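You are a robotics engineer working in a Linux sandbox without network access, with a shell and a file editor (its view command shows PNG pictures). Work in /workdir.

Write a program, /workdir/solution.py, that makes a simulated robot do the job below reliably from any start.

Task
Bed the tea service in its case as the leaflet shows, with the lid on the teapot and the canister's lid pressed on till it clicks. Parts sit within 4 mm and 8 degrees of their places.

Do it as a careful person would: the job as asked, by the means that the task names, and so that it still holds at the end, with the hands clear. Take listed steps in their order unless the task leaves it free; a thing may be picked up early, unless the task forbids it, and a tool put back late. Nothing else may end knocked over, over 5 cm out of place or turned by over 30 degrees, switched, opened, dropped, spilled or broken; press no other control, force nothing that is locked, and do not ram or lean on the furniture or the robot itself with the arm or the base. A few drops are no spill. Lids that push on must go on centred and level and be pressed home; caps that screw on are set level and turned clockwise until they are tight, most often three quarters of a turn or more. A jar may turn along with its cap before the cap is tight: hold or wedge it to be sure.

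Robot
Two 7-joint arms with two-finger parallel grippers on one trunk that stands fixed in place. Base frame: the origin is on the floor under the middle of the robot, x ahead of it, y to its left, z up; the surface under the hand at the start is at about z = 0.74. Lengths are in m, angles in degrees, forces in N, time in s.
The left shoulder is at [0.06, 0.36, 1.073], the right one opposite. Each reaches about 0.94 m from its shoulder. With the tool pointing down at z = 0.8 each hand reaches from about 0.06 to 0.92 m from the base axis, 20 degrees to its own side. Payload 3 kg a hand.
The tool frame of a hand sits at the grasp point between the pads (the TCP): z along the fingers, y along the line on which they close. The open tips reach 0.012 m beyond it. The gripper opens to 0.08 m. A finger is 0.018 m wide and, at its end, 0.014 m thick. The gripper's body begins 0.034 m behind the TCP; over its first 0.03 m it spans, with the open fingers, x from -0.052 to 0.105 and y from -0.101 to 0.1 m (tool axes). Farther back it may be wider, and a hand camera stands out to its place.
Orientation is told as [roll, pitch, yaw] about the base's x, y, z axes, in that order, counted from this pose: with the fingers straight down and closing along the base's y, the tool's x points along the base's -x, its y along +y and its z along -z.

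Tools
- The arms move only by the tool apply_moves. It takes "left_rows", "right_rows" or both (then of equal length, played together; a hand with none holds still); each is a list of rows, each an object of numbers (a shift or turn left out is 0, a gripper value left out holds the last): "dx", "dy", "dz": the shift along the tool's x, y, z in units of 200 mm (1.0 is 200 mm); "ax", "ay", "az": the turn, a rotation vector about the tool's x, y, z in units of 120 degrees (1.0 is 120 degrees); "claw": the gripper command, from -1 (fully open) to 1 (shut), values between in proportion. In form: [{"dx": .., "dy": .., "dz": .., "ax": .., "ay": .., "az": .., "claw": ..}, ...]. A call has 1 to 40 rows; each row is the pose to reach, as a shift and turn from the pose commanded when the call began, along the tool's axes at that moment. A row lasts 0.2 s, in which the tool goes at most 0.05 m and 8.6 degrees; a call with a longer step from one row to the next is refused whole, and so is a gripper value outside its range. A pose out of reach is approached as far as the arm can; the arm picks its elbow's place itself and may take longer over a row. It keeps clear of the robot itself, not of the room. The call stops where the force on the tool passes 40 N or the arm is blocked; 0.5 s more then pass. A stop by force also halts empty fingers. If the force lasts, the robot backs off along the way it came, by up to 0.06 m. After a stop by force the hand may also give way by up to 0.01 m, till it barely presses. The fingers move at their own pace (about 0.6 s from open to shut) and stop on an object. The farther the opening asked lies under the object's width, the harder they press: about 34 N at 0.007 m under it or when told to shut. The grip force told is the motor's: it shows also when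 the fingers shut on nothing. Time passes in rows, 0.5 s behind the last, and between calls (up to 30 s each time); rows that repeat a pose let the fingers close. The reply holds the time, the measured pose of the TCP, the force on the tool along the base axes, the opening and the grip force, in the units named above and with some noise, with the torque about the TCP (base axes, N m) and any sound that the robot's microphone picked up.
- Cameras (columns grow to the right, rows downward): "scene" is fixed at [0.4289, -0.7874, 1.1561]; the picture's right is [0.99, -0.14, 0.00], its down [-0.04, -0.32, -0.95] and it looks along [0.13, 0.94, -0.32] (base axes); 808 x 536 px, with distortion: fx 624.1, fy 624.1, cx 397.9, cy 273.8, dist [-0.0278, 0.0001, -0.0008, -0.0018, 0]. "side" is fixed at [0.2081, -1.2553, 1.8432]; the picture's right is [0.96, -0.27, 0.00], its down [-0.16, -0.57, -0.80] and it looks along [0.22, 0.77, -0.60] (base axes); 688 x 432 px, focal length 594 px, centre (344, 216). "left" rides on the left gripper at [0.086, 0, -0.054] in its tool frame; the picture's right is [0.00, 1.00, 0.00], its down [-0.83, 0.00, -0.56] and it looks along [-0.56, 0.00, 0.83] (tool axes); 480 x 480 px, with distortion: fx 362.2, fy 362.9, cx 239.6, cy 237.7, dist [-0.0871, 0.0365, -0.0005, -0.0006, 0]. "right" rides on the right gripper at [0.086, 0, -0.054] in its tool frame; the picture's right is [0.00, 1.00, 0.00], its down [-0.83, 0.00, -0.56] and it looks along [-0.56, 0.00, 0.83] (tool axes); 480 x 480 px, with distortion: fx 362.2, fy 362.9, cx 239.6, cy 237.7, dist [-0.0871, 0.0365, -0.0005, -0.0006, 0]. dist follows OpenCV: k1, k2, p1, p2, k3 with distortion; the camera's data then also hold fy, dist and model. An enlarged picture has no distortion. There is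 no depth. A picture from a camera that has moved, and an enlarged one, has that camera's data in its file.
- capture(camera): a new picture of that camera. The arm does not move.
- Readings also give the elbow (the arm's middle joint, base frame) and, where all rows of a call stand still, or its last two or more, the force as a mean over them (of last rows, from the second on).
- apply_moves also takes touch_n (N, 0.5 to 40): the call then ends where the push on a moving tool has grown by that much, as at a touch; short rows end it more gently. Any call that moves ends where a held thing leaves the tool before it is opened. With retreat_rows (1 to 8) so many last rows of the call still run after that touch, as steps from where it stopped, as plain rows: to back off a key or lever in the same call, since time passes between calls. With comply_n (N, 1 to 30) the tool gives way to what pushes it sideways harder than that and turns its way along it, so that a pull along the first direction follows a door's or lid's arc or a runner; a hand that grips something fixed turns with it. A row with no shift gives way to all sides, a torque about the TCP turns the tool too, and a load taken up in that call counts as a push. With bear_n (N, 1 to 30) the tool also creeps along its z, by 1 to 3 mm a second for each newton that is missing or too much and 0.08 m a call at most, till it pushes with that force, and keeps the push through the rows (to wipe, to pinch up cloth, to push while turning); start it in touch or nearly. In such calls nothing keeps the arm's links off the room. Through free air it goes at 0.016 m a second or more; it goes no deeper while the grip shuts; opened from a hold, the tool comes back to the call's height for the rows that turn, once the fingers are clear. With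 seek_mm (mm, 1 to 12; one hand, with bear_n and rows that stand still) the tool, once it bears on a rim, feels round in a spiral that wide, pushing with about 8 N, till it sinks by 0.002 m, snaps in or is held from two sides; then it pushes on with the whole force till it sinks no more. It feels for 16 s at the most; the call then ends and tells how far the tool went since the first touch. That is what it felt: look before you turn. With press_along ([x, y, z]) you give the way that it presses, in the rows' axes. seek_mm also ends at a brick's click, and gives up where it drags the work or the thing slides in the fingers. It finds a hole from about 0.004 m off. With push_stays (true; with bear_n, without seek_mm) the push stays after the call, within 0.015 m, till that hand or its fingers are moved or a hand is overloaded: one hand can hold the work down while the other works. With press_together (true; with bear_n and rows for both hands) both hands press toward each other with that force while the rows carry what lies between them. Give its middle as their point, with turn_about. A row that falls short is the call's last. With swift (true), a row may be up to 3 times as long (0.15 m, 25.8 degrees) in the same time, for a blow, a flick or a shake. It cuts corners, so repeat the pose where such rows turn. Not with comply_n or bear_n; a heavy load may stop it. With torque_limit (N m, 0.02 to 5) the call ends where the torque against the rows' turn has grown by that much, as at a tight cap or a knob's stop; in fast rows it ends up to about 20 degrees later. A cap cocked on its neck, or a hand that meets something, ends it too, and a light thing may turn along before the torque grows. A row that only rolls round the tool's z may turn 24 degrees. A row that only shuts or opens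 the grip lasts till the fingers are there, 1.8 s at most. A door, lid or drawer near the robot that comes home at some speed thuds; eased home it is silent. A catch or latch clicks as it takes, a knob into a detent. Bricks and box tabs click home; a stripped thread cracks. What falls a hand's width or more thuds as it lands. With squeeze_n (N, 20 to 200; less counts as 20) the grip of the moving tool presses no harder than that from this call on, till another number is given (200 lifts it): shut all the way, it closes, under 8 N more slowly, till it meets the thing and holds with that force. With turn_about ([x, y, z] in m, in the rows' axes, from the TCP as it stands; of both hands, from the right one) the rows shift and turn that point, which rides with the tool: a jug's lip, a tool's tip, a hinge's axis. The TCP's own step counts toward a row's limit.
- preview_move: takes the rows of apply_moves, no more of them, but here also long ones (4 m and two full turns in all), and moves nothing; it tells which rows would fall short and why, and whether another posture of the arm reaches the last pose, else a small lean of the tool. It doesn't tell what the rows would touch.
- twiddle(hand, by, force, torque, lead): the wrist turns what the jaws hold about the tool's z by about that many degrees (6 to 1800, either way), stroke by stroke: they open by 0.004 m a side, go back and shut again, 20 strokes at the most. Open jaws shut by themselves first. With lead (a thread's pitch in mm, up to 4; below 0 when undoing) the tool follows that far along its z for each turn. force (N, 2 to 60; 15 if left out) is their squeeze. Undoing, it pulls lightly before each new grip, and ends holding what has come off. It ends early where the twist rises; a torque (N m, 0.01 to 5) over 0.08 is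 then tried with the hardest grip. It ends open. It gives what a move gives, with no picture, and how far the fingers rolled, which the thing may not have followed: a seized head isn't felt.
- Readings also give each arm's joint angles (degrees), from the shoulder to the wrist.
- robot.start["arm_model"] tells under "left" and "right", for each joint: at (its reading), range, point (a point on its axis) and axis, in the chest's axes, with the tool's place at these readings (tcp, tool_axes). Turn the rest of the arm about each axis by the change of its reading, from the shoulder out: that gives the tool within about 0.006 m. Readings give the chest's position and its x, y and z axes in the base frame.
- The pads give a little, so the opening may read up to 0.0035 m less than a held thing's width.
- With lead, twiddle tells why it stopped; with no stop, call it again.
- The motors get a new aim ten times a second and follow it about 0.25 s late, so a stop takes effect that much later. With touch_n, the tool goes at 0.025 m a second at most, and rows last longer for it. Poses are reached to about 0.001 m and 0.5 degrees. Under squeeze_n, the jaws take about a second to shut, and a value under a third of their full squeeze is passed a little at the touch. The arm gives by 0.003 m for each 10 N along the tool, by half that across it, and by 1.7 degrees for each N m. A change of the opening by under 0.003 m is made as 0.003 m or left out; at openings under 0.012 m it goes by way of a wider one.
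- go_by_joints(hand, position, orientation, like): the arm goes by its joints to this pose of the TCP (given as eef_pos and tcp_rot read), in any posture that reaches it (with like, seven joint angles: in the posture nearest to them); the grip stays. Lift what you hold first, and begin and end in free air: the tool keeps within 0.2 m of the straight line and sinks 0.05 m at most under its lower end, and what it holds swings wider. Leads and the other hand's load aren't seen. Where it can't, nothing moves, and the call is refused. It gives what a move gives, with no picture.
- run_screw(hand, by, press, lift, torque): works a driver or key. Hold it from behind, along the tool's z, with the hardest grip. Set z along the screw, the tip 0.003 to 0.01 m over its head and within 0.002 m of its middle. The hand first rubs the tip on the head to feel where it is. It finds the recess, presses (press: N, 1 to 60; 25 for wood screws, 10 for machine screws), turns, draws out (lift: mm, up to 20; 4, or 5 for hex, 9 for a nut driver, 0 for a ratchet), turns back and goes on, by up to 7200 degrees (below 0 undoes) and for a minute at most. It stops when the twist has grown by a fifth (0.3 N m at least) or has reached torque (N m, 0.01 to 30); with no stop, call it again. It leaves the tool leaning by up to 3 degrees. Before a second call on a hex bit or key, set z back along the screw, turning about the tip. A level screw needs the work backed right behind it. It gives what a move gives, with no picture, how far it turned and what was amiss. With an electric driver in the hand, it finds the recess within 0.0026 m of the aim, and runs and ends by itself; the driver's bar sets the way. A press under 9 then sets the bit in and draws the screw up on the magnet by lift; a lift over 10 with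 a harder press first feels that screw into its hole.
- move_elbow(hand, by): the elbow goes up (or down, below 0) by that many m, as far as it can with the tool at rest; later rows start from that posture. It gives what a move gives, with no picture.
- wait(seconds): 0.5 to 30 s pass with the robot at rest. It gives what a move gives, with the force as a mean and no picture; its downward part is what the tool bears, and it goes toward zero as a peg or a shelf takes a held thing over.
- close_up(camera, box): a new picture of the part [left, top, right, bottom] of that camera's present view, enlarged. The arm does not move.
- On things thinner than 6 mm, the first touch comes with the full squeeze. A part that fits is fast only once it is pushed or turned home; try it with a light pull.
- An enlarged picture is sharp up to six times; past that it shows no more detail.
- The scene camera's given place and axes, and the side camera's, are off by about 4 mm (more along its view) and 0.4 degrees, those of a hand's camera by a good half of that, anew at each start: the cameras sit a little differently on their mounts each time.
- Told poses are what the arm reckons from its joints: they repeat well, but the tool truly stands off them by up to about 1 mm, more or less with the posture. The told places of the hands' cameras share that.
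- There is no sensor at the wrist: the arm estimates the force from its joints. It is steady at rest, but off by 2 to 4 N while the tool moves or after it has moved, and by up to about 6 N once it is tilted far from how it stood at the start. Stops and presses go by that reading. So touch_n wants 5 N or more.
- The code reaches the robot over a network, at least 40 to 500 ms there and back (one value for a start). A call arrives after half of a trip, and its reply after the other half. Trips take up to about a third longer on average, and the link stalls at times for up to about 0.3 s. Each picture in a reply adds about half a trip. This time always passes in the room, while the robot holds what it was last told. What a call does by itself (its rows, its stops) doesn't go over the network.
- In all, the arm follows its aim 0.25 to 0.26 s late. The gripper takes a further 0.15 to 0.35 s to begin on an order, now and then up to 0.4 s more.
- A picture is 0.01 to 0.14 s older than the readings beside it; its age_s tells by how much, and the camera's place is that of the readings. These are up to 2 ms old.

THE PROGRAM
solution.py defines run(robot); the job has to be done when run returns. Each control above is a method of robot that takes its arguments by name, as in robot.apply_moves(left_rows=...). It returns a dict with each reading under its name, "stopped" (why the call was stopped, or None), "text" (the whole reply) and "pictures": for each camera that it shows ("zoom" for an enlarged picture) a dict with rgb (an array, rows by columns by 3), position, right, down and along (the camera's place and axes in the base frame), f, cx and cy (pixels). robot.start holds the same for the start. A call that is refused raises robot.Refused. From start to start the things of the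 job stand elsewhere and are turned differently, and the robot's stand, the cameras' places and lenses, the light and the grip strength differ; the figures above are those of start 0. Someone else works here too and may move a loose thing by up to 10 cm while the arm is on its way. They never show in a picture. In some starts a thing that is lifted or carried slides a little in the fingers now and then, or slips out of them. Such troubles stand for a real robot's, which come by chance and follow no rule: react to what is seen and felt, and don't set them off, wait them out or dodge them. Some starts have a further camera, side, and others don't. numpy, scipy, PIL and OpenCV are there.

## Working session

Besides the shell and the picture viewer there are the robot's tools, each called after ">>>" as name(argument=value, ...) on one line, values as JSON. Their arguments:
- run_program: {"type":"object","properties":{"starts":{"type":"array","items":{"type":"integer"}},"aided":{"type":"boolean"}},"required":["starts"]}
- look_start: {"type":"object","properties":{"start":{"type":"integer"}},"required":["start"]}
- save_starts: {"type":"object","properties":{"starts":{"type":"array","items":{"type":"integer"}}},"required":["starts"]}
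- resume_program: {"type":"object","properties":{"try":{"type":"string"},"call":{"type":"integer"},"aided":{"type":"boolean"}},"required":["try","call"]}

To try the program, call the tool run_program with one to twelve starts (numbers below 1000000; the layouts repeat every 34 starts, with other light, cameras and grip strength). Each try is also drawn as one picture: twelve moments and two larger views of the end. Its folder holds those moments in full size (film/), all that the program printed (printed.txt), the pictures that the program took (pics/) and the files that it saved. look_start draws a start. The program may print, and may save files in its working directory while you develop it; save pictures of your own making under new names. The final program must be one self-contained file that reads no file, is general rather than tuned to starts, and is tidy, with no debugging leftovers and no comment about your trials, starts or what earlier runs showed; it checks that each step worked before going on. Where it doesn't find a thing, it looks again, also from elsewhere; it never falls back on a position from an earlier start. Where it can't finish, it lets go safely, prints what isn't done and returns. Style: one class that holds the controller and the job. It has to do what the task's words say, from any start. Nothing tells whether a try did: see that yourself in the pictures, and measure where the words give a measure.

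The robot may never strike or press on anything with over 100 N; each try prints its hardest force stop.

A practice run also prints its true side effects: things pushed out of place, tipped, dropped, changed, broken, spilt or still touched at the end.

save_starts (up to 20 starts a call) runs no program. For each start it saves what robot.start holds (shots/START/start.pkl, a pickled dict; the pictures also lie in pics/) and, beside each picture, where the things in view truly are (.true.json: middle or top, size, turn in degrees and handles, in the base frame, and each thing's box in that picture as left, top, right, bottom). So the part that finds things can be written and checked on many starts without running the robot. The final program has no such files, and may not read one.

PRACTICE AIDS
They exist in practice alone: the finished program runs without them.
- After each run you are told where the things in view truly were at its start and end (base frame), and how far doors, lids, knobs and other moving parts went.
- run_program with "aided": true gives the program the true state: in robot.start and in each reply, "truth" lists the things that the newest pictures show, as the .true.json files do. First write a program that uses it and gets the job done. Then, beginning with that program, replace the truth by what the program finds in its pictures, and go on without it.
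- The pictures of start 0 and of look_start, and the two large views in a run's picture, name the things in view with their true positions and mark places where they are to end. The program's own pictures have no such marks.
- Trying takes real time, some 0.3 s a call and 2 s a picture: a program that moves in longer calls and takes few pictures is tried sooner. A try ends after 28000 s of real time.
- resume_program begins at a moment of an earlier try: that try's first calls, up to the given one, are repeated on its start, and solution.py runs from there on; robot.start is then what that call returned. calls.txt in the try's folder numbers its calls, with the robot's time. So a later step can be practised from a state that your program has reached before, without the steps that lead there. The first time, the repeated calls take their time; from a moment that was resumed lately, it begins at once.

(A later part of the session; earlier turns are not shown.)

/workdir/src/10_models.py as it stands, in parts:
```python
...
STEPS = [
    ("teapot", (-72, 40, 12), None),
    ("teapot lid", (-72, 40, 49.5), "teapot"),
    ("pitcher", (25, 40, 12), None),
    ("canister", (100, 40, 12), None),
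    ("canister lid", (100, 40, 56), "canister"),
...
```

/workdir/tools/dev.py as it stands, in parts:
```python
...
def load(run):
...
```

```bash
cd /workdir && sed -n 340,660p src/50_job.py; cat tools/build.sh tools/hook.py tools/tip.py tools/odd.py
```

```text
        """Upright cylinders (x, y, radius, top) that cover the parts."""
        rows = [np.array([(0.0, 0.0, 0.0, 0.0)])]
        for part in self.loose + self.bedded_parts():
            if part is not but:
                x, y, radius, top = part.kind.columns.T
                middles = place(part.pose, np.c_[x, y, top])
                rows.append(np.c_[middles[:, :2], radius, middles[:, 2]])
        return np.vstack(rows)

    def cost(self, hand, tool, kind, opening, columns, in_case):
        """How awkward it is to hold a part with the tool here; infinite if it can't be done."""
        if not (reaches(hand, tool) and 0.225 < stretch(hand, shifted(tool, CARRY * UP)) < 0.711):
            return math.inf
        points = place(tool, hand_points(opening))
        gap = min(column_gap(points, columns), self.leaflet_gap(points) - 8 * MM,
                  1.0 if in_case else self.case_gap(points))
        if gap < 1.5 * MM or points[:, 2].min() < TABLE + 0.5 * MM:
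            return math.inf
        eye, middle = place(tool, [EYE, (0, 0, kind.grip * 0.7)])
        in_sight = column_gap(np.linspace(eye, middle, 8)[:-2], columns)
        return (8 * MM / gap + 2 * (in_sight < 0) + 30 * max(points[:, 0].max() - 0.97, 0)
                + (to_polar(hand, tool)[3] / 150) ** 2 + 40 * max(stretch(hand, tool) - 0.69, 0))

    def seat(self, step):
        """Where the foot of a step's part belongs."""
        _, spot, host = STEPS[step]
        x, y, z = np.array(spot) * MM
        if host:
            x, y = self.bedded[step - 1][:2, 3]
        return self.case @ upright(x, y, z)

    def best_turn(self, hand, kind, grip, spot, yaws, columns, in_case):
        """The cost and the yaw at which a part held in this grip is best set down at a spot."""
        opening = kind.width + (7 if in_case else 18) * MM
        return min((self.cost(hand, spot @ upright(0, 0, 0, yaw) @ grip, kind, opening, columns,
                              in_case), yaw) for yaw in yaws)

    def seat_turn(self, hand, kind, grip, step):
        columns = self.columns()
        seat = self.seat(step)
        columns = columns[np.linalg.norm(columns[:, :2] - seat[:2, 3], axis=1) > 10 * MM]
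        return self.best_turn(hand, kind, grip, seat, range(0, 360, kind.period or 15), columns, True)

    def pick_options(self, part, upright_only=False):
        columns, kind = self.columns(but=part), part.kind
        options = [Record(hand=hand, grip=grip, lean=lean, cost=lean / 8 + self.cost(
            hand, part.pose @ grip, kind, kind.width + 18 * MM, columns, False))
            for grip, lean in grips_of(kind) if not (upright_only and lean) for hand in SIDES]
        return sorted((o for o in options if o.cost < math.inf), key=lambda o: o.cost)

    def direct_plan(self, part, step):
        """The best grip that takes a part straight to its seat, or that rights a fallen one."""
        kind, plans = part.kind, []
        if kind.tilt:
            for option in self.pick_options(part):
                pitch = righting_pitch(kind, inverse(option.grip))
                if pitch < max(kind.tilt, 90) + 1:
                    plans.append((option.cost + max(pitch - 60, 0) / 3, option))
        else:
            choices = self.pick_options(part, True)
            for hand in SIDES:
                options = [o for o in choices if o.hand == hand]
                plans += [(o.cost + self.seat_turn(hand, kind, o.grip, step)[0], o)
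                          for o in (options if kind.period else options[:1])]
        cost, best = min(plans, key=lambda pair: pair[0], default=(math.inf, None))
        if cost == math.inf:
            return None
        return Record(hand=best.hand, grip=best.grip, cost=cost, spot=None)

    def free_spots(self, part, *near):
        """Places on the table with room for a part, the handiest first."""
        columns, spots = self.columns(but=part), []
        for x, y in itertools.product(np.arange(0.33, 0.76, 0.03), np.arange(-0.42, 0.52, 0.03)):
            foot = np.array([(x, y, TABLE)])
            room = min(column_gap(foot, columns), self.case_gap(foot), self.leaflet_gap(foot))
            if room > 45 * MM + np.abs(part.kind.columns[:, :2]).max():
                spot = upright(x, y, TABLE)
                spots.append((sum(apart(spot, at) for at in near) - 4 * min(room, 0.11), spot))
        return [spot for _, spot in sorted(spots, key=lambda pair: pair[0])]

    def stopover(self, hand, part, grip, step):
        """A place on the table that this grip reaches and from which the part can go on."""
        columns, kind = self.columns(but=part), part.kind
        for spot in self.free_spots(part, part.pose, self.seat(step)):
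            turns = sorted((self.best_turn(hand, kind, grip, spot, [yaw], columns, False)
                            for yaw in range(0, 360, 30)))
            for cost, yaw in turns[:8 if kind.period else 1]:
                moved = Record(kind=kind, pose=spot @ upright(0, 0, 0, yaw))
                if cost < 3 and self.direct_plan(moved, step):
                    return moved.pose
        return None

    def righting_spot(self):
        """Where the held part is let go, tipped as far toward upright as the hand can tip it."""
        part, columns = self.held, self.columns()
        level = round(righting_pitch(part.kind, part.pose))
        for pitch in range(min(level, 90), -1, -1):
            tool = tool_at((0, 0, 0), 0, 0, pitch)
            foot = np.vstack(solids_of(part.kind, tool @ part.pose))[:, 2].min()
            heel = place(tool, hand_points(OPEN))[:, 2].min()
            if heel > foot or level - pitch >= part.kind.topples:
                break
        height = max(-foot, 3.5 * MM - heel)
        for spot in self.free_spots(part, part.home, pose((0.5, 0.1 * SIDES[part.hand], 0))):
            for aside in (0, -20, 20, -40, 40):
                tool = tool_at(place(spot, height * UP), to_polar(part.hand, spot)[1] + aside, 0, pitch)
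                if self.cost(part.hand, tool, part.kind, OPEN, columns, False) < 2:
                    return tool @ part.pose
        raise LookupError(f"there is no room to right the {part.name}")

    def plan(self, part, step):
        """Which hand takes the part how, and where it is set down first if it has to be."""
        plan = self.direct_plan(part, step)
        if plan:
            return plan
        for option in self.pick_options(part)[:6]:
            spot = self.stopover(option.hand, part, option.grip, step)
            if spot is not None:
                return Record(hand=option.hand, grip=option.grip, cost=option.cost + 10, spot=spot)
        return None

    # ------------------------------------------------------------ handling

    def pick(self, part, hand, grip):
        """Grips a part and lifts it."""
        kind, planned = part.kind, part.pose
        self.travel(hand, shifted(planned @ grip, CARRY * UP), kind.width + 18 * MM)
        self.follow_part(hand, part, 20 * MM)
        if apart(part.pose, planned) > 12 * MM or angle_between(part.pose, planned) > 12:
            raise LookupError(f"the {part.name} has shifted")
        self.move(hand, shifted(part.pose @ grip, (CARRY - 10 * MM) * UP))
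        for _ in range(3):
            goal = part.pose @ grip
            if not self.move(hand, goal, 4.5 * MM, touch_n=TOUCH):
                self.lose(part, part.pose, "is in the fingers' way")
            if place(goal, EYE)[2] > TABLE + kind.height + 20 * MM:
                self.follow_part(hand, part, 5 * MM)
            if apart(part.pose @ grip, goal) < 2 * MM:
                break
        if not self.set_fingers(hand, 0) or abs(self.opening(hand) - kind.width) > 5 * MM:
            self.open_fingers(hand, kind.width + 18 * MM)
            self.lose(part, part.pose, "is not between the fingers")
        self.forget(part)
        inside = inverse(self.tool(hand)) @ part.pose
        off_middle = place(inside, (kind.grip - 7 * MM) * UP)[1]
        self.held = Record(name=part.name, kind=kind, hand=hand, home=part.pose,
                           pose=shifted(inside, (0, -off_middle, 0)))
        self.lift(hand)
        self.follow_held()

    def tool_for(self, at, height=0.0):
        """The tool's pose that holds the part this high over a pose."""
        return shifted(at, height * UP) @ inverse(self.held.pose)

    def let_go(self, room):
        """Opens the fingers by so much more than the part's width, and draws them off it."""
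        part, self.held = self.held, None
        self.open_fingers(part.hand, part.kind.width + room)
        self.lift(part.hand, CARRY + 10 * MM)

    def set_down(self, spot):
        """Stands the held part on the table."""
        part, hand = self.held, self.held.hand
        self.travel(hand, self.tool_for(spot, CARRY))
        self.follow_held()
        if self.move(hand, self.tool_for(spot, 8 * MM), 4.5 * MM, touch_n=TOUCH):
            self.move(hand, self.tool_for(spot, -MM), 2 * MM, touch_n=TOUCH)
        self.loose.append(Record(name=part.name, kind=part.kind, pose=spot))
        self.let_go(18 * MM)

    def insert(self, step):
        """Lowers the held part into its seat, and lets go once it is all the way down."""
        part, hand, host = self.held, self.held.hand, STEPS[step][2]
        _, yaw = self.seat_turn(hand, part.kind, inverse(part.pose), step)
        floor = self.seat(step)[2, 3]
        mouth = self.seat(step - 1)[2, 3] + SHAPES[host].height if host else TABLE + FOAM * MM
        near = mouth - floor + 8 * MM

        def above(height, x=0, y=0):
            return self.tool_for(self.seat(step) @ upright(x * MM, y * MM, 0, yaw), height)

        def measure():
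            view = self.follow_held()
            self.follow_case(view)
            if host:
                self.follow_bedded(view, step - 1)

        self.travel(hand, above(TABLE + CARRY - floor))
        measure()
        for aside in ((0, 0), (0, 0), (0, 0), (1.3, 0), (-1.3, 0), (0, 1.3), (0, -1.3)):
            before = above(near)
            self.move(hand, before, 4.5 * MM, touch_n=TOUCH)
            measure()
            if np.linalg.norm((above(near) - before)[:3, 3]) > 2 * MM:
                continue
            tips = place(above(0), hand_points(part.kind.width))[:, 2].min()
            lowest = max(-1.5 * MM, TABLE + (FOAM + 1.3) * MM - tips)
            self.move(hand, above(near - 4 * MM, *aside))
            self.move(hand, above(lowest, *aside), 2 * MM, touch_n=TOUCH)
            if self.tool(hand)[2, 3] - above(max(lowest, 0))[2, 3] < (4.5 if host else 3.5) * MM:
                self.bedded[step] = inverse(self.case) @ self.tool(hand) @ part.pose
                self.let_go(7 * MM)
                return
            self.lift(hand, floor + near - TABLE)
        raise LookupError(f"the {part.name} does not go in")

    def press_lid(self, hand, step):
        """Presses the middle of the canister's lid with the shut fingers till it is home."""
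        top = place(self.seat(step), (SHAPES["canister lid"].height + TIP) * UP)
        tool = tool_at(top, yaw_of(self.aim[hand][:3, :3] @ DOWN))
        self.set_fingers(hand, 0)
        for _ in range(2):
            self.move(hand, shifted(tool, 8 * MM * UP), 0.02)
            self.move(hand, shifted(tool, -2 * MM * UP), 2 * MM, touch_n=TOUCH)
            self.play(hand, [self.aim[hand]] * 12, bear_n=28)
            if not self.clicked:
                self.move(hand, shifted(tool, -25 * MM * UP), 1.2 * MM, touch_n=35)
            self.move(hand, shifted(tool, 8 * MM * UP), 0.02)
            if self.clicked:
                break
        self.lift(hand, CARRY + 10 * MM)
        self.open_fingers(hand, 50 * MM)

    def confirm(self, step, view):
        """Checks that a part sits in its seat; one that is found elsewhere is loose again."""
        point = self.seat(step)[:3, 3]
        for view in itertools.chain([view], self.views_of(point, 0.25, (0, -80, 80))):
            self.follow_case(view)
            if self.follow_bedded(view, step):
                self.unconfirmed.discard(step)
                return
        believed, self.last_seen = self.bedded.pop(step), point
        self.look_again()
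        if STEPS[step][0] in self.missing():
            self.bedded[step] = believed
            self.unconfirmed.add(step)

    # ------------------------------------------------------------ the whole job

    def advance(self, step):
        """Takes a step's part once: to its seat, or to where a hand can take it there."""
        name = STEPS[step][0]
        parts = [part for part in self.loose if part.name == name]
        if parts[0].kind is SHAPES["teapot"]:
            self.read_heading(parts[0])
        plans = [pair for pair in ((self.plan(part, step), part) for part in parts) if pair[0]]
        if not plans:
            self.lose(parts[0], parts[0].pose, "can't be taken where it was seen")
        plan, part = min(plans, key=lambda pair: pair[0].cost)
        self.pick(part, plan.hand, plan.grip)
        if plan.spot is not None:
            self.set_down(plan.spot)
        elif part.kind.tilt:
            spot = self.righting_spot()
            self.set_down(spot)
            self.lose_track(self.loose[-1], spot)
        else:
            self.clicked &= name != "canister lid"
            self.insert(step)
            if name == "canister lid":
                self.press_lid(plan.hand, step)
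            self.confirm(step, self.look(plan.hand))

    def work_on(self, step):
        """Does whatever comes next toward a step, from the state that things are in."""
        if self.held:
            self.set_down(self.held.home)
        elif self.case_known and self.last_seen is not None:
            self.look_again()
        elif self.case_known and any(part.name == STEPS[step][0] for part in self.loose):
            self.advance(step)
        else:
            self.survey()

    def complete(self, step):
        """Keeps at a step till it is done; what fails again and again is seen to afresh."""
        setbacks = self.surveys = 0
        for _ in range(20):
            if step in self.bedded or self.surveys > 3:
                return
            try:
                self.work_on(step)
            except LookupError as trouble:
                print("Trying again:", trouble)
                setbacks += 1
                self.case_known &= setbacks % 3 > 0

    def finish(self):
        """Sets down what is held, draws the hands back and tells what is not done."""
        try:
            if self.held:
                self.set_down(self.held.home)
            for hand in SIDES:
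                self.park(hand)
        except (LookupError, RuntimeError, self.robot.Refused) as trouble:
            print("Stopped:", trouble)
        for step, (name, _, _) in enumerate(STEPS):
            if step not in self.bedded:
                print(f"Not done: the {name} is not in its place.")
            elif step in self.unconfirmed:
                print(f"Not confirmed: the {name} went in but was not seen to sit right.")
            elif name == "canister lid" and not self.clicked:
                print("Not done: the canister's lid did not click.")

    def run(self):
        try:
            for step, (_, _, host) in enumerate(STEPS):
                if not host or step - 1 in self.bedded:
                    self.complete(step)
        except (RuntimeError, self.robot.Refused) as trouble:
            print("Stopped:", trouble)
        self.finish()


def run(robot):
    TeaPacker(robot).run()
#!/bin/bash
cd /workdir; cat src/*.py > solution.py
if [ "$1" = dev ]; then cat tools/hook.py >> solution.py; fi
if [ -n "$2" ]; then cat tools/tip.py >> solution.py; echo "TIPS = $2" >> solution.py; fi
python -c "import solution" && wc -l solution.py


# ======== development hook
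import pickle, time, traceback
LOG = []
_view_no = [0]
def _fmt(m): return f"{np.round(m[:3,3]*1000,1).tolist()} y{yaw_of(m):.1f} t{tilt_of(m):.1f}"
def _kname(kind):
    return next((n for n, k in SHAPES.items() if k.edges is kind.edges or any(f is kind for f in FALLEN[n])), 'case')
def _tag(kind): return _kname(kind) + (f'@{kind.tilt}' if kind.tilt else '')
def _wrap(name, show):
    old = getattr(TeaPacker, name)
    def new(self, *a, **k):
        LOG.append(('enter', name, [x for x in a if isinstance(x, (str, int, float))]))
        r = old(self, *a, **k)
        try: t = show(self, r, *a, **k)
        except Exception as e: t = 'LOGERR ' + repr(e)
        if t is not None: print(f"{self.reading['t']:.0f} {name}: {t}")
        return r
    setattr(TeaPacker, name, new)
_TN = {'teapot': 'clay teapot', 'teapot lid': 'clay teapot lid', 'pitcher': 'celadon pitcher', 'canister': 'sealed tea canister', 'canister lid': 'tea canister lid', 'scoop': 'bamboo scoop', 'white cup': 'tasting cup', 'green cup': 'tasting cup', 'case': 'tea service case'}
_truth = [[]]
def _err(kind, at):
    T = [t for t in _truth[0] if t['name'] == _TN[_kname(kind)]]
    if not T: return ''
    c = place(at, [0, 0, T[0]['size'][2] / 2] if not kind.tilt else (kind.solid.min(0) + kind.solid.max(0)) / 2); t = min(T, key=lambda t: np.linalg.norm(c - t['centre']))
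    return f" ERR{np.round((c - t['centre'])*1000,1).tolist()} tt{t['tilt']}" + (f" dy{wrap(yaw_of(at)-t['yaw']):.0f}" if kind.period else '')
_fit = fit
_fits = []
def fit(view, kind, guess, spread, *a, **k):
    r = _fit(view, kind, guess, spread, *a, **k)
    _fits.append((kind, r, guess))
    LOG.append(('fit', getattr(view, 'no', -1), _tag(kind), guess, r.pose, r.quality, tuple(spread)))
    return r
def _last(n=1):
    k, r, g = max(_fits[-n:], key=lambda f: f[1].quality)
    return f"{_tag(k)} q{r.quality:.2f} sh{r.share:.2f} d{np.round((r.pose-g)[:3,3]*1000,1).tolist()} t{tilt_of(r.pose):.1f}" + _err(k, r.pose)
def _look(self, hand, wide=False, _old=TeaPacker.look):
    cap = self.robot.capture
    class Tap:
        def __getattr__(s, n): return getattr(rob, n)
        def capture(s, **k):
            r = cap(**k); box.append(r); return r
    rob, box = self.robot, []
    self.robot = Tap()
    try: v = _old(self, hand, wide)
    finally: self.robot = rob
    _truth[0] = box[0].get('truth', [])
    v.no = _view_no[0]; _view_no[0] += 1
    p = dict(box[0]['pictures'][hand]); p['rgb'] = cv2.imencode('.png', p['rgb'])[1]
    LOG.append(('look', v.no, hand, p, self.white[hand], self.mount[hand], self.tool(hand), self.opening(hand), _truth[0], self.reading['t']))
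    return v
TeaPacker.look = _look
def _play(self, r, hand, path, opening=None, **k):
    R = self.reading
    extra = [l for l in R['text'].split('\n') if l and not l.startswith(('left_', 'right_', 'chest', 't:', 'left joints', 'right joints', 'stopped: None'))]
    LOG.append(('play', hand, path[-1] if path else None, self.tool(hand), k, {x: y for x, y in R.items() if x not in ('pictures', 'arm_model')}))
    if not r or 'bear_n' in k or any('heard' in l for l in extra):
        return f"{hand} ok={r} miss{np.round((self.tool(hand)-path[-1])[:3,3]*1000,1).tolist()} F{R[hand+'_wrist_force']} w{self.opening(hand)} {k} {' '.join(extra)[:260]}"
_wrap('play', _play)
_wrap('take_stock', lambda s, r, v: f"{r} views{len(v)} case {s.case is not None and _fmt(s.case)} leaflet {s.leaflet is not None and _fmt(s.leaflet)} " + ' '.join(f"{_tag(p.kind)}:{p.score:.2f}" for p in s.loose) + f" missing {s.missing()}")
_wrap('calibrate', lambda s, r, h: f"{h} {np.round(s.mount[h][:3,3]*1000,1).tolist()} {np.round(Rotation.from_matrix(s.mount[h][:3,:3]).as_rotvec(degrees=True),2).tolist()} case {_fmt(s.case)} q{[round(f[1].quality,2) for f in _fits[-3:]]}")
_wrap('follow_part', lambda s, r, h, p, *a: f"#{_view_no[0]-1} True " + _last(1))
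_wrap('read_heading', lambda s, r, p: f"#{_view_no[0]-1} lead {_fits[-1][1].lead:.2f}" + _err(p.kind, p.pose))
_fit_held = fit_held
_held = [None]
def fit_held(view, kind, tool, inside):
    n = len(LOG); r = _fit_held(view, kind, tool, inside); del LOG[n:]
    LOG.append(('fit', getattr(view, 'no', -1), _tag(kind), tool @ inside, r.pose, r.quality, 'held'))
    _held[0] = (r, tool, inside); return r
def _true_in(kind, tool):
    T = [t for t in _truth[0] if t['name'] == _TN[_kname(kind)]]
    if not T: return ''
    t = min(T, key=lambda t: np.linalg.norm(tool[:3, 3] - t['centre']))
    return f" TRUEIN{np.round(place(inverse(tool), t['centre'])*1000).tolist()}"
_wrap('follow_held', lambda s, r: f"#{_view_no[0]-1} {_held[0][0].quality > .5} {s.held.name} q{_held[0][0].quality:.2f} t{tilt_of(_held[0][0].pose):.1f} chg{np.round((inverse(_held[0][1]) @ _held[0][0].pose - _held[0][2])[:3,3]*1000,1).tolist()}{_err(s.held.kind, s.tool(s.held.hand) @ s.held.pose)}{_true_in(s.held.kind, s.tool(s.held.hand))} w{s.opening(s.held.hand)}")
_wrap('follow_case', lambda s, r, *a: f"#{_view_no[0]-1} {_fits[-1][1].quality > .6} " + _last())
_wrap('follow_bedded', lambda s, r, v, step: f"#{_view_no[0]-1} {r} " + _last())
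_wrap('plan', lambda s, r, p, step: f"== step {step} {_tag(p.kind)} at {_fmt(p.pose)} -> " + (f"{r.hand} cost {r.cost:.1f} polar {np.round(to_polar(r.hand, p.pose @ r.grip),2).tolist()} spot {r.spot is not None and _fmt(r.spot)}" if r else 'None'))
_wrap('look_again', lambda s, r: f"#{_view_no[0]-1} missing {s.missing()} last {s.loose and hasattr(s.loose[-1], 'score') and (_tag(s.loose[-1].kind), round(float(s.loose[-1].score), 2), _fmt(s.loose[-1].pose), _err(s.loose[-1].kind, s.loose[-1].pose))}")
_wrap('righting_spot', lambda s, r: f"{_fmt(r)} tool {np.round(to_polar(s.held.hand, s.tool_for(r)), 3).tolist()} want {righting_pitch(s.held.kind, s.held.pose):.0f}")
_wrap('untwist', lambda s, r, h: f"{h} {s.reading[h + '_joint angles']} {s.reading['stopped']}")
_work = TeaPacker.work_on
def _work_on(self, step):
    try: return _work(self, step)
    except (KeyError, IndexError): traceback.print_exc(file=__import__('sys').stdout); raise
    except LookupError: print(f"{self.reading['t']:.0f} #{_view_no[0]-1} SETBACK {_fits and _last()} | {self.reading['stopped']}"); raise
TeaPacker.work_on = _work_on
def run(robot):
    job = TeaPacker(robot)
    import io, contextlib
    out = io.StringIO()
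    try:
        with contextlib.redirect_stdout(out):
            try: job.run()
            except Exception: traceback.print_exc(file=out)
    finally:
        open('log.txt', 'w').write(out.getvalue())
        pickle.dump(LOG, open('log.pkl', 'wb'))
        print('\n'.join(l[:200] for l in out.getvalue().split('\n') if any(k in l for k in ('Stopped', 'Error', 'Trying', 'Not '))))


# ======== experiment: tips parts over first
_rp = righting_pitch
def _tip(self, name, times):
    global righting_pitch
    part = next((p for p in self.loose if p.name == name and not p.kind.tilt), None)
    if part is None: return
    for n in range(times):
        def rank(o):
            pitch = _rp(part.kind, inverse(o.grip))
            return o.cost + (wrap(pitch) if part.kind.tilt < 120 else pitch) / 2
        kind = part.kind
        if not kind.tilt and name in ('pitcher', 'canister'):
            part.kind = Record(**{**vars(kind), 'grip': 36 * MM})
        if name == 'teapot' and not kind.tilt:
            part.kind = Record(**{**vars(kind), 'headings': (0, 180)})
        if name in ('scoop', 'teapot lid', 'teapot') and not kind.tilt:
            part.kind = Record(**{**vars(part.kind), 'topples': 0})
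        options = self.pick_options(part)
        if not options:
            part.kind = kind; return
        o = min(options, key=rank)
        self.pick(part, o.hand, o.grip)
        righting_pitch = lambda *a: 90
        try: spot = self.righting_spot()
        finally: righting_pitch = _rp
        self.set_down(spot); self.lose_track(self.loose[-1], spot)
        self.look_again()
        print('TIPPED', name, [(t['name'], t['centre'], t['tilt']) for t in _truth[0] if t['name'] == _TN[name]])
        if name in self.missing(): return
        part = self.loose[-1]
_run = TeaPacker.run
def _tip_run(self):
    self.survey()
    for name, times in TIPS[int(self.case[0, 3] > .5)]:
        try: _tip(self, name, times)
        except LookupError as e:
            print('Trying tip failed', e)
            if self.held: self.set_down(self.held.home)
            if self.last_seen is not None: self.look_again()
    _run(self)
TeaPacker.run = _tip_run
_advance = TeaPacker.advance
_done = set()
def _odd_advance(self, step):
    if step in FAKE and step not in _done:
        _done.add(step); self.case = shifted(self.case, (*FAKE[step], 0)) @ upright(0, 0, 0, 10); print('Trying fake case shift', step)
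    _advance(self, step)
TeaPacker.advance = _odd_advance
FAKE = {}
import re,sys,glob
for d in sorted(glob.glob(f'/workdir/runs/{int(sys.argv[1]):03d}_*')):
    if len(sys.argv)>2 and d.split('start')[1] not in sys.argv[2:]: continue
    out=[]; step=''; snap=False; views=None
    for l in open(d+'/log.txt'):
        l=re.sub(r'; the commanded pose.*|: the force on the tool changed by as much as was asked| \(\w+ hand\)','',l.rstrip())
        snap|='snap' in l
        if ' plan:' in l: step=re.search(r'step \d',l).group(0)
        odd=any(k in l for k in('SETBACK','Error','Stopped','Trace','thud','-> None','Trying','Not ','look_again','take_stock: False')) or re.search(r'#\d+ False',l)
        m=re.findall(r'ERR(\[.*?\])',l)
        if m:
            e=eval(m[-1]); odd=odd or max(map(abs,e[:2]))>2.9 or abs(e[2])>2.4
        m=re.search(r'miss(\[.*?\])',l)
        if m and 'bear_n' not in l and 'snap' not in l: odd=odd or abs(eval(m.group(1))[2])>4.2 or 'touch_n' not in l or 'left the' in l
        if odd: out.append(step[5:]+'|'+l[:190])
    if not snap: out.append('NO SNAP')
    if out: print('##',d.split('/')[-1]); print('\n'.join(out[:14]))
```

```bash
cd /workdir && grep -n "step 9" runs/018_start27/log.txt; awk '/step 9/{f=1} f' runs/018_start27/log.txt | cut -c1-230 | tail -32; ls runs/018_start27 runs/018_start33; cat tools/crop.py tools/show.py tools/dev.py
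```

```text
123:440 plan: == step 9 scoop at [712.4, -81.5, 740.0] y125.4 t0.0 -> right cost 3.3 polar [0.71, 23.12, 0.76, -32.74, 0.0, 0.0] spot False
440 plan: == step 9 scoop at [712.4, -81.5, 740.0] y125.4 t0.0 -> right cost 3.3 polar [0.71, 23.12, 0.76, -32.74, 0.0, 0.0] spot False
451 follow_part: #75 True scoop q0.99 sh1.00 d[1.6, 1.4, 0.0] t0.0 ERR[-0.1, -1.2, 0.0] tt0 dy180
457 follow_part: #76 True scoop q0.96 sh1.00 d[0.1, 0.4, 0.0] t0.0 ERR[0.1, -0.9, 0.0] tt0 dy180
461 follow_held: #77 True scoop q0.86 t0.1 chg[-0.4, -0.2, -0.1] ERR[0.5, -1.2, 0.1] tt0 dy180 TRUEIN[-2.0, 1.0, 15.0] w0.025
465 follow_held: #78 True scoop q0.84 t0.2 chg[0.7, -0.3, 0.0] ERR[0.9, 0.0, -0.4] tt0 dy180 TRUEIN[-1.0, 0.0, 15.0] w0.025
465 follow_case: #78 True case q1.00 sh0.10 d[0.5, 0.5, 0.1] t0.0 ERR[0.9, 0.1, 0.6] tt0 dy-0
469 follow_held: #79 True scoop q0.90 t0.2 chg[0.2, 0.5, -0.1] ERR[0.4, -1.2, -0.2] tt0 dy-180 TRUEIN[-2.0, 0.0, 15.0] w0.025
469 follow_case: #79 True case q1.00 sh0.04 d[-0.2, -0.1, 0.1] t0.0 ERR[0.7, -0.0, 0.6] tt0 dy-0
473 play: right ok=False miss[-2.0, 0.7, 4.6] F[-0.2, 0.0, 0.6] w0.025 {'touch_n': 7.0} stopped in row 7 (right hand): the force on the tool changed by as much as was asked; the commanded pose now lies on the row's line, as far al
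476 follow_case: #80 True case q1.00 sh0.11 d[0.1, 0.1, -0.1] t0.0 ERR[0.8, 0.0, 0.4] tt0 dy-0
476 follow_bedded: #80 True scoop q0.62 sh1.00 d[-1.5, -0.0, 0.5] t0.1 ERR[0.0, -1.6, -2.5] tt5 dy179
runs/018_start27:
calls.txt
film
film.png
log.pkl
log.txt
pics
printed.txt
solution.py

runs/018_start33:
calls.txt
film
film.png
log.pkl
log.txt
pics
printed.txt
solution.py
from dev import *
tiles=[]
for a in sys.argv[1:]:
    if a.startswith('@'):
        r,s=a[1:].split(','); L,K=load(f'/workdir/runs/{int(r):03d}_start{s}'); tag=s; continue
    no,x,y=a.split(':'); k=K[int(no)]; v=view_of(k); P=np.array([float(x)*MM,float(y)*MM,.755]); c=project(v,P); w=scale_at(v,P)*.05; size=400
    kk=size/(2*w); M=np.array([[kk,0,size/2-kk*c[0]],[0,kk,size/2-kk*c[1]]])
    im=cv2.warpAffine(np.clip(v.rgb*(135/np.median(v.rgb)),0,255).astype(np.uint8),M,(size,size),flags=cv2.INTER_CUBIC)
    tiles.append(label(im,f's{tag} #{no}'))
sheet(tiles,4)
from dev import *
tiles=[]; cache={}
for a in sys.argv[1:]:
    if a.startswith('@'):
        r,s=a[1:].split(','); L,K=load(f'/workdir/runs/{int(r):03d}_start{s}'); tag=s; continue
    no,_,name=a.partition(':'); k=K[int(no)]; v=view_of(k)
    F=[f for f in k.fits if (f.name.startswith(name) if name else f.name!='case')]
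    if not F or name=='raw':
        tiles.append(label(cv2.resize(cv2.imdecode(k.p['rgb'],1),(400,400)),f's{tag} #{no}')); continue
    f=max([g for g in F if g.name==F[0].name],key=lambda f:f.q)
    tiles.append(tile(v,KIND(f.name),f.pose,f's{tag} #{no} {f.name} q{f.q:.2f}',size=400))
sheet(tiles,4)
import glob,pickle,sys,numpy as np,cv2
sys.path.insert(0,'/workdir/tools')
exec(''.join(open(f).read() for f in sorted(glob.glob('/workdir/src/*.py'))))
def overlay(view,items,crop=None,k=3,size=None):
    im=np.clip(view.rgb*(150/np.median(view.rgb)),0,255).astype(np.uint8); im[view.hidden>0]//=2
    im=cv2.resize(im,None,fx=k,fy=k,interpolation=cv2.INTER_CUBIC); allp=[]
    for kind,at in items:
        e=edges_in_view(view,kind,at)
        if not len(e.points): continue
        sc=scale_at(view,place(at,kind.grip*UP)); fine=max(.5*MM*sc,1); o,s=seek_edges(view,e,2*fine); allp.append(e.pixels)
        for p,oo,ss in zip(e.pixels,o,s):
            c=(0,255,0) if abs(oo)<fine and ss>.04 else (255,255,0) if abs(oo)<fine and ss>.02 else (255,0,255)
            cv2.circle(im,tuple(int(round(v)) for v in (p+.5)*k-.5),max(1,k//2),c,-1)
    if crop and allp:
        P=np.vstack(allp); c=(P.min(0)+P.max(0))/2; w=min(239,np.ptp(P,axis=0).max()*.5*crop); c=np.clip(c,w,480-w)
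        a=((c-w)*k).astype(int); b=((c+w)*k).astype(int); im=im[a[1]:b[1],a[0]:b[0]]
    if size: im=cv2.resize(im,(size,size),interpolation=cv2.INTER_AREA)
    return np.ascontiguousarray(im)
def label(im,t):
    for i,l in enumerate(t.split('\n')): cv2.putText(im,l,(3,14+14*i),0,.45,(0,0,0),3); cv2.putText(im,l,(3,14+14*i),0,.45,(255,255,255),1)
    return im
def sheet(tiles,cols,name='/workdir/view/m.png'):
    tiles=list(tiles)
    while len(tiles)%cols: tiles.append(np.zeros_like(tiles[0]))
    cv2.imwrite(name,np.vstack([np.hstack(tiles[i:i+cols]) for i in range(0,len(tiles),cols)])[...,::-1])
def R0pose(last,h): return pose(last[h+'_eef_pos'],Rotation.from_euler('xyz',last[h+'_tcp_rot'],degrees=True).as_matrix()@np.diag([-1.,1,-1]))
def fingers_dev(T,w):
    out=[]
    for s in(-1,1):
        y=w/2/MM
        out+=[place(T,block((-9.5,9.5),(s*(y-.5),s*(y+15)),(-9,12.5))),place(T,np.vstack([block((-10,10),(s*(y+6),s*(y+15)),(-6,)),block((-11,11),(s*(y+11),s*(y+28)),(-30,-45))]))]
    return out
def load(run):
    d=glob.glob(f'/workdir/runs/{run:03d}_*')[0] if isinstance(run,int) else run
    L=pickle.load(open(d+'/log.pkl','rb')); looks={}; 
    for e in L:
        if e[0]=='look':
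            _,no,hand,p,white,mount,tool,w,truth,t=e
            looks[no]=Record(no=no,hand=hand,p=p,white=white,mount=mount,tool=tool,w=w,truth=truth,t=t,fits=[],ctx=ctx)
        elif e[0]=='fit' and e[1] in looks: looks[e[1]].fits.append(Record(name=e[2],guess=e[3],pose=e[4],q=e[5],spread=e[6]))
        elif e[0]=='enter' and e[1]!='play': ctx=e[1]
        elif not looks: ctx=''
    return L,looks
def view_of(k):
    p=dict(k.p); p['rgb']=cv2.imdecode(p['rgb'],1)
    return without(make_view(p,k.white,k.mount),fingers(k.tool,k.w))
def KIND(n): return CASE if n=='case' else SHAPES[n] if '@' not in n else min(FALLEN[n.split('@')[0]],key=lambda k:abs(k.tilt-int(n.split('@')[1])))
def tile(view,kind,at,text='',size=450,crop=1.25,more=()):
    P=project(view,np.vstack(solids_of(kind,at))); c=(P.min(0)+P.max(0))/2; w=min(300,np.ptp(P,axis=0).max()*.5*crop)
    k=size/(2*w); M=np.array([[k,0,size/2-k*c[0]],[0,k,size/2-k*c[1]]])
    rgb=view.rgb*(135/np.median(view.rgb)); rgb[view.hidden>0]*=.6
    im=cv2.warpAffine(np.clip(rgb,0,255).astype(np.uint8),M,(size,size),flags=cv2.INTER_CUBIC)
    for kind,at in [(kind,at),*more]:
      e=edges_in_view(view,kind,at)
      if len(e.points):
        fine=max(.5*MM*scale_at(view,place(at,kind.grip*UP)),1); o,s=seek_edges(view,e,2*fine)
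        for p,oo,ss in zip(e.pixels,o,s):
            col=(0,255,0) if abs(oo)<fine and ss>.04 else (255,255,0) if abs(oo)<fine and ss>.02 else (255,0,255)
            cv2.circle(im,tuple(int(round(v*16)) for v in M@np.r_[p,1]),24,col,-1,cv2.LINE_AA,4)
    return label(im,text)
```

```bash
cd /workdir/tools && python show.py @18,27 78 79 80 80:raw && cp ../view/m.png ../view/m1.png; cut -c1-260 ../runs/018_start33/log.txt | tail -60
```

```text
1429 plan: == step 8 white cup@180 at [699.2, 72.2, 740.0] y-0.0 t0.0 -> left cost 40.0 polar [0.7, -24.24, 0.76, -110.76, 0.0, -16.0] spot False
1439 #121 SETBACK white cup@180 q0.24 sh1.00 d[-0.1, 1.0, 0.0] t0.0 ERR[17.7, -22.7, -32.5] tt12 | None
Trying again: the white cup is not where it was
1454 look_again: #124 missing ['teapot', 'white cup'] last ('teapot lid', 0.8, '[534.7, -387.3, 740.0] y0.0 t0.0', ' ERR[-0.3, -0.3, 0.5] tt0')
1476 take_stock: False views4 case [590.3, -1.4, 740.0] y-90.1 t0.0 leaflet [822.0, 86.0, 740.0] y-102.0 t0.0 scoop:1.00 teapot lid:0.88 missing ['teapot', 'white cup']
1488 take_stock: False views5 case [590.3, -1.4, 740.0] y-90.1 t0.0 leaflet [822.0, 86.0, 740.0] y-102.0 t0.0 scoop:1.00 teapot lid:0.88 white cup@180:0.52 missing ['teapot']
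1508 take_stock: False views6 case [590.3, -1.4, 740.0] y-90.1 t0.0 leaflet [822.0, 86.0, 740.0] y-102.0 t0.0 scoop:1.00 teapot lid:0.94 white cup@180:0.52 missing ['teapot']
1538 take_stock: False views7 case [590.3, -1.4, 740.0] y-90.1 t0.0 leaflet [822.0, 86.0, 740.0] y-102.0 t0.0 scoop:1.00 teapot lid:0.94 white cup@180:0.52 missing ['teapot']
1563 take_stock: False views8 case [590.3, -1.4, 740.0] y-90.1 t0.0 leaflet [822.0, 86.0, 740.0] y-102.0 t0.0 scoop:1.00 teapot lid:0.94 white cup@180:0.52 missing ['teapot']
1589 take_stock: False views9 case [590.3, -1.4, 740.0] y-90.1 t0.0 leaflet [822.0, 86.0, 740.0] y-102.0 t0.0 scoop:1.00 teapot lid:0.94 white cup@180:0.52 missing ['teapot']
1618 take_stock: False views10 case [590.3, -1.4, 740.0] y-90.1 t0.0 leaflet [822.0, 86.0, 740.0] y-102.0 t0.0 scoop:0.81 teapot lid:0.94 white cup@180:0.52 missing ['teapot']
1618 plan: == step 8 white cup@180 at [703.3, 85.7, 740.0] y-0.0 t0.0 -> left cost 40.1 polar [0.7, -23.09, 0.76, -111.91, 0.0, -16.0] spot False
1657 #135 SETBACK white cup@180 q0.29 sh1.00 d[-0.5, -0.9, 0.0] t0.0 ERR[19.7, 20.3, -32.5] tt12 | None
Trying again: the white cup is not where it was
1678 take_stock: False views4 case [590.0, -2.0, 740.0] y-90.0 t0.0 leaflet [822.0, 86.0, 740.0] y-102.0 t0.0 scoop:0.99 teapot lid:0.89 missing ['teapot', 'white cup']
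1689 take_stock: False views5 case [590.0, -2.0, 740.0] y-90.0 t0.0 leaflet [822.0, 86.0, 740.0] y-102.0 t0.0 scoop:0.82 teapot lid:0.89 white cup@180:0.51 missing ['teapot']
1709 take_stock: False views6 case [590.0, -2.0, 740.0] y-90.0 t0.0 leaflet [822.0, 86.0, 740.0] y-102.0 t0.0 scoop:0.82 teapot lid:0.89 white cup@180:0.51 missing ['teapot']
1738 take_stock: False views7 case [590.0, -2.0, 740.0] y-90.0 t0.0 leaflet [822.0, 86.0, 740.0] y-102.0 t0.0 scoop:0.82 teapot lid:0.89 white cup@180:0.51 missing ['teapot']
1763 take_stock: False views8 case [590.0, -2.0, 740.0] y-90.0 t0.0 leaflet [822.0, 86.0, 740.0] y-102.0 t0.0 scoop:0.82 teapot lid:0.89 white cup@180:0.51 missing ['teapot']
1788 take_stock: False views9 case [590.0, -2.0, 740.0] y-90.0 t0.0 leaflet [822.0, 86.0, 740.0] y-102.0 t0.0 scoop:0.82 teapot lid:0.89 white cup@180:0.51 missing ['teapot']
1819 take_stock: False views10 case [590.0, -2.0, 740.0] y-90.0 t0.0 leaflet [822.0, 86.0, 740.0] y-102.0 t0.0 scoop:0.99 teapot lid:0.97 white cup@180:0.51 missing ['teapot']
1862 calibrate: right [-0.2, -1.8, -3.2] [-0.14, 0.28, 0.09] case [590.0, -0.7, 740.0] y-90.0 t0.0 q[0.99, 0.97, 0.91]
1885 calibrate: left [-1.1, -1.2, -2.6] [-0.14, 0.07, -0.02] case [590.6, -1.1, 740.0] y-90.1 t0.0 q[1.0, 0.99, 0.99]
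1885 plan: == step 8 white cup@180 at [702.9, 86.1, 740.0] y-0.0 t0.0 -> left cost 40.0 polar [0.7, -23.08, 0.76, -111.92, -0.0, -16.0] spot False
1892 #152 SETBACK white cup@180 q0.31 sh1.00 d[0.4, 0.2, 0.0] t0.0 ERR[20.1, 19.4, -32.5] tt12 | None
Trying again: the white cup is not where it was
1907 look_again: #155 missing ['teapot', 'white cup'] last ('teapot lid', 0.97, '[534.9, -387.6, 740.0] y-0.0 t0.0', ' ERR[-0.1, -0.6, 0.5] tt0')
1921 untwist: right [-24.1, -20.1, -17.5, 145.7, -7.3, 53.4, -39.3] None
1928 take_stock: False views4 case [590.6, -1.1, 740.0] y-90.1 t0.0 leaflet [822.0, 86.0, 740.0] y-102.0 t0.0 scoop:1.00 teapot lid:0.89 missing ['teapot', 'white cup']
1940 take_stock: False views5 case [590.6, -1.1, 740.0] y-90.1 t0.0 leaflet [822.0, 86.0, 740.0] y-102.0 t0.0 scoop:0.81 teapot lid:0.89 white cup@180:0.52 missing ['teapot']
1961 take_stock: False views6 case [590.6, -1.1, 740.0] y-90.1 t0.0 leaflet [822.0, 86.0, 740.0] y-102.0 t0.0 scoop:0.81 teapot lid:0.89 white cup@180:0.52 missing ['teapot']
1991 take_stock: False views7 case [590.6, -1.1, 740.0] y-90.1 t0.0 leaflet [822.0, 86.0, 740.0] y-102.0 t0.0 scoop:0.81 teapot lid:0.89 white cup@180:0.52 missing ['teapot']
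2018 take_stock: False views8 case [590.6, -1.1, 740.0] y-90.1 t0.0 leaflet [822.0, 86.0, 740.0] y-102.0 t0.0 scoop:0.81 teapot lid:0.89 white cup@180:0.52 missing ['teapot']
2044 take_stock: False views9 case [590.6, -1.1, 740.0] y-90.1 t0.0 leaflet [822.0, 86.0, 740.0] y-102.0 t0.0 scoop:0.81 teapot lid:0.89 white cup@180:0.52 missing ['teapot']
2072 take_stock: False views10 case [590.6, -1.1, 740.0] y-90.1 t0.0 leaflet [822.0, 86.0, 740.0] y-102.0 t0.0 scoop:0.81 teapot lid:0.89 white cup@180:0.52 missing ['teapot']
2072 plan: == step 8 white cup@180 at [702.5, 85.2, 740.0] y-0.0 t0.0 -> left cost 40.0 polar [0.7, -23.16, 0.76, -111.84, -0.0, -16.0] spot False
2112 #166 SETBACK white cup@180 q0.24 sh1.00 d[-0.4, -1.0, 0.0] t0.0 ERR[19.0, 21.1, -32.5] tt12 | None
Trying again: the white cup is not where it was
2127 look_again: #169 missing ['teapot', 'white cup'] last ('teapot lid', 0.89, '[533.8, -387.5, 740.0] y0.0 t0.0', ' ERR[-1.2, -0.5, 0.5] tt0')
2141 untwist: left [-23.9, -20.2, -17.8, 145.8, -7.4, 53.8, -39.0] None
2157 take_stock: False views4 case [590.6, -1.1, 740.0] y-90.1 t0.0 leaflet [826.0, 86.0, 740.0] y-105.0 t0.0 scoop:0.99 teapot lid:0.88 missing ['teapot', 'white cup']
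2169 take_stock: False views5 case [590.6, -1.1, 740.0] y-90.1 t0.0 leaflet [826.0, 86.0, 740.0] y-105.0 t0.0 scoop:0.80 teapot lid:0.88 white cup@180:0.54 missing ['teapot']
2190 take_stock: False views6 case [590.6, -1.1, 740.0] y-90.1 t0.0 leaflet [826.0, 86.0, 740.0] y-105.0 t0.0 scoop:0.80 teapot lid:1.00 white cup@180:0.54 missing ['teapot']
2220 take_stock: False views7 case [590.6, -1.1, 740.0] y-90.1 t0.0 leaflet [826.0, 86.0, 740.0] y-105.0 t0.0 scoop:0.80 teapot lid:1.00 white cup@180:0.54 missing ['teapot']
2247 take_stock: False views8 case [590.6, -1.1, 740.0] y-90.1 t0.0 leaflet [826.0, 86.0, 740.0] y-105.0 t0.0 scoop:0.80 teapot lid:1.00 white cup@180:0.54 missing ['teapot']
2276 take_stock: False views9 case [590.6, -1.1, 740.0] y-90.1 t0.0 leaflet [826.0, 86.0, 740.0] y-105.0 t0.0 scoop:0.80 teapot lid:1.00 white cup@180:0.54 missing ['teapot']
2309 take_stock: False views10 case [590.6, -1.1, 740.0] y-90.1 t0.0 leaflet [826.0, 86.0, 740.0] y-105.0 t0.0 scoop:0.80 teapot lid:1.00 white cup@180:0.54 missing ['teapot']
2309 plan: == step 9 scoop at [462.5, -210.1, 740.0] y127.5 t0.0 -> right cost 0.7 polar [0.43, 20.42, 0.76, -27.94, 0.0, 0.0] spot False
2342 follow_part: #180 True scoop q1.00 sh1.00 d[0.2, -0.0, 0.0] t0.0 ERR[-0.3, -0.2, 0.0] tt0 dy0
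2347 follow_part: #181 True scoop q0.94 sh1.00 d[0.4, 0.2, 0.0] t0.0 ERR[0.1, 0.0, 0.0] tt0 dy0
2351 follow_held: #182 True scoop q0.82 t0.0 chg[-0.5, -0.3, -0.0] ERR[0.5, 0.2, -0.2] tt0 dy0 TRUEIN[-0.0, -0.0, 12.0] w0.0254
2353 follow_held: #183 True scoop q0.80 t0.1 chg[0.1, -0.4, 0.3] ERR[-0.2, -0.1, -0.6] tt0 dy0 TRUEIN[-1.0, -1.0, 12.0] w0.0254
2353 follow_case: #183 True case q0.99 sh0.20 d[-0.5, 0.1, -0.0] t0.0 ERR[0.1, -1.0, 0.5] tt0 dy0
2356 follow_held: #184 True scoop q0.79 t0.1 chg[0.1, -0.0, -0.0] ERR[0.1, -0.9, 0.1] tt0 dy-0 TRUEIN[-0.0, 0.0, 13.0] w0.0254
2356 follow_case: #184 True case q1.00 sh0.15 d[-0.0, 0.1, 0.1] t0.0 ERR[0.1, -0.9, 0.6] tt0 dy0
2363 follow_case: #185 True case q0.98 sh0.15 d[0.0, -1.3, -0.2] t0.0 ERR[0.1, -0.3, 0.3] tt0 dy0
2363 follow_bedded: #185 True scoop q0.97 sh1.00 d[-0.1, -0.0, -0.2] t0.3 ERR[-0.5, -0.4, -0.2] tt0 dy0
Not done: the teapot is not in its place.
Not done: the teapot lid is not in its place.
Not done: the white cup is not in its place.
```

View /workdir/view/m1.png

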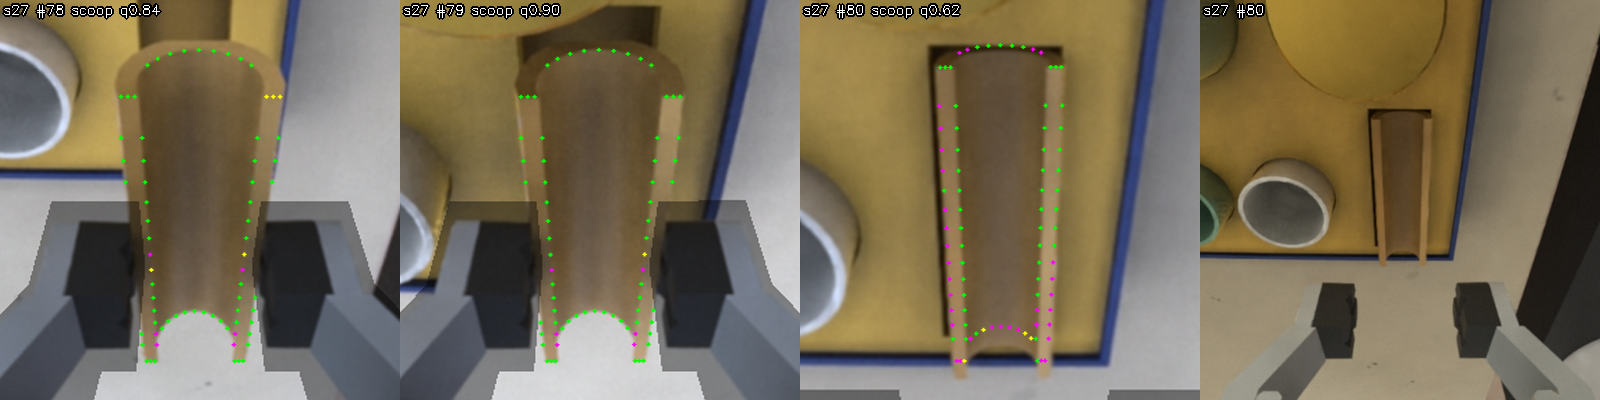

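```bash
cd /workdir/tools && cat > t_sink.py <<'EOF'
from dev import *
import collections
R=collections.defaultdict(list)
for run in sys.argv[1:]:
  for d in sorted(glob.glob(f'/workdir/runs/{int(run):03d}_*')):
    try: L=pickle.load(open(d+'/log.pkl','rb'))
    except Exception: continue
    step=None; last=None; held=None
    for e in L:
        if e[0]=='enter' and e[1]=='plan': step=e[2][0]
        if e[0]=='play' and e[4].get('touch_n')==7.0: last=e
        if e[0]=='enter' and e[1]=='follow_bedded' and last is not None and e[2][0]==step:
            R[STEPS[step][0]].append((round((last[3]-last[2])[2,3]*1000,1), bool(last[5]['stopped']), d[-11:])); last=None
for k,v in R.items():
    a=np.array([x[0] for x in v]); print(k,len(v),np.percentile(a,[0,10,50,90,100]).round(1),'stopped',sum(x[1] for x in v), sorted(v)[-4:])
EOF
OMP_NUM_THREADS=1 python t_sink.py 11 12 13 15 17 18
```

```text
teapot 46 [-0.6 -0.2  0.1  0.4  7.6] stopped 1 [(np.float64(0.5), False, '/011_start7'), (np.float64(0.5), False, '012_start19'), (np.float64(1.7), False, '013_start48'), (np.float64(7.6), True, '011_start28')]
teapot lid 46 [-0.3  0.6  1.   1.4  8. ] stopped 2 [(np.float64(1.6), False, '011_start21'), (np.float64(1.6), False, '017_start32'), (np.float64(1.7), False, '012_start15'), (np.float64(8.0), True, '011_start28')]
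pitcher 48 [0.1 1.  1.3 1.6 2. ] stopped 6 [(np.float64(1.7), False, '018_start31'), (np.float64(1.7), True, '/012_start9'), (np.float64(2.0), False, '/018_start0'), (np.float64(2.0), True, '018_start27')]
canister 48 [2.  2.3 2.6 2.9 3.1] stopped 24 [(np.float64(2.9), True, '013_start48'), (np.float64(2.9), True, '018_start30'), (np.float64(3.0), False, '012_start28'), (np.float64(3.1), True, '011_start11')]
canister lid 48 [2.4 2.8 3.2 3.6 3.9] stopped 35 [(np.float64(3.6), True, '013_start33'), (np.float64(3.7), True, '012_start28'), (np.float64(3.8), True, '/012_start8'), (np.float64(3.9), True, '012_start18')]
white cup 95 [0.1 1.  1.5 1.9 2.2] stopped 28 [(np.float64(2.0), False, '013_start47'), (np.float64(2.0), True, '011_start21'), (np.float64(2.1), True, '017_start25'), (np.float64(2.2), False, '011_start29')]
green cup 94 [-0.1  1.2  1.6  1.8  2.2] stopped 24 [(np.float64(2.0), False, '011_start29'), (np.float64(2.0), True, '015_start32'), (np.float64(2.1), True, '011_start29'), (np.float64(2.2), False, '/011_start5')]
scoop 48 [-0.5 -0.2  0.1  1.3  4.6] stopped 2 [(np.float64(1.8), False, '011_start17'), (np.float64(2.7), True, '013_start27'), (np.float64(3.2), False, '012_start10'), (np.float64(4.6), True, '018_start27')]
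```

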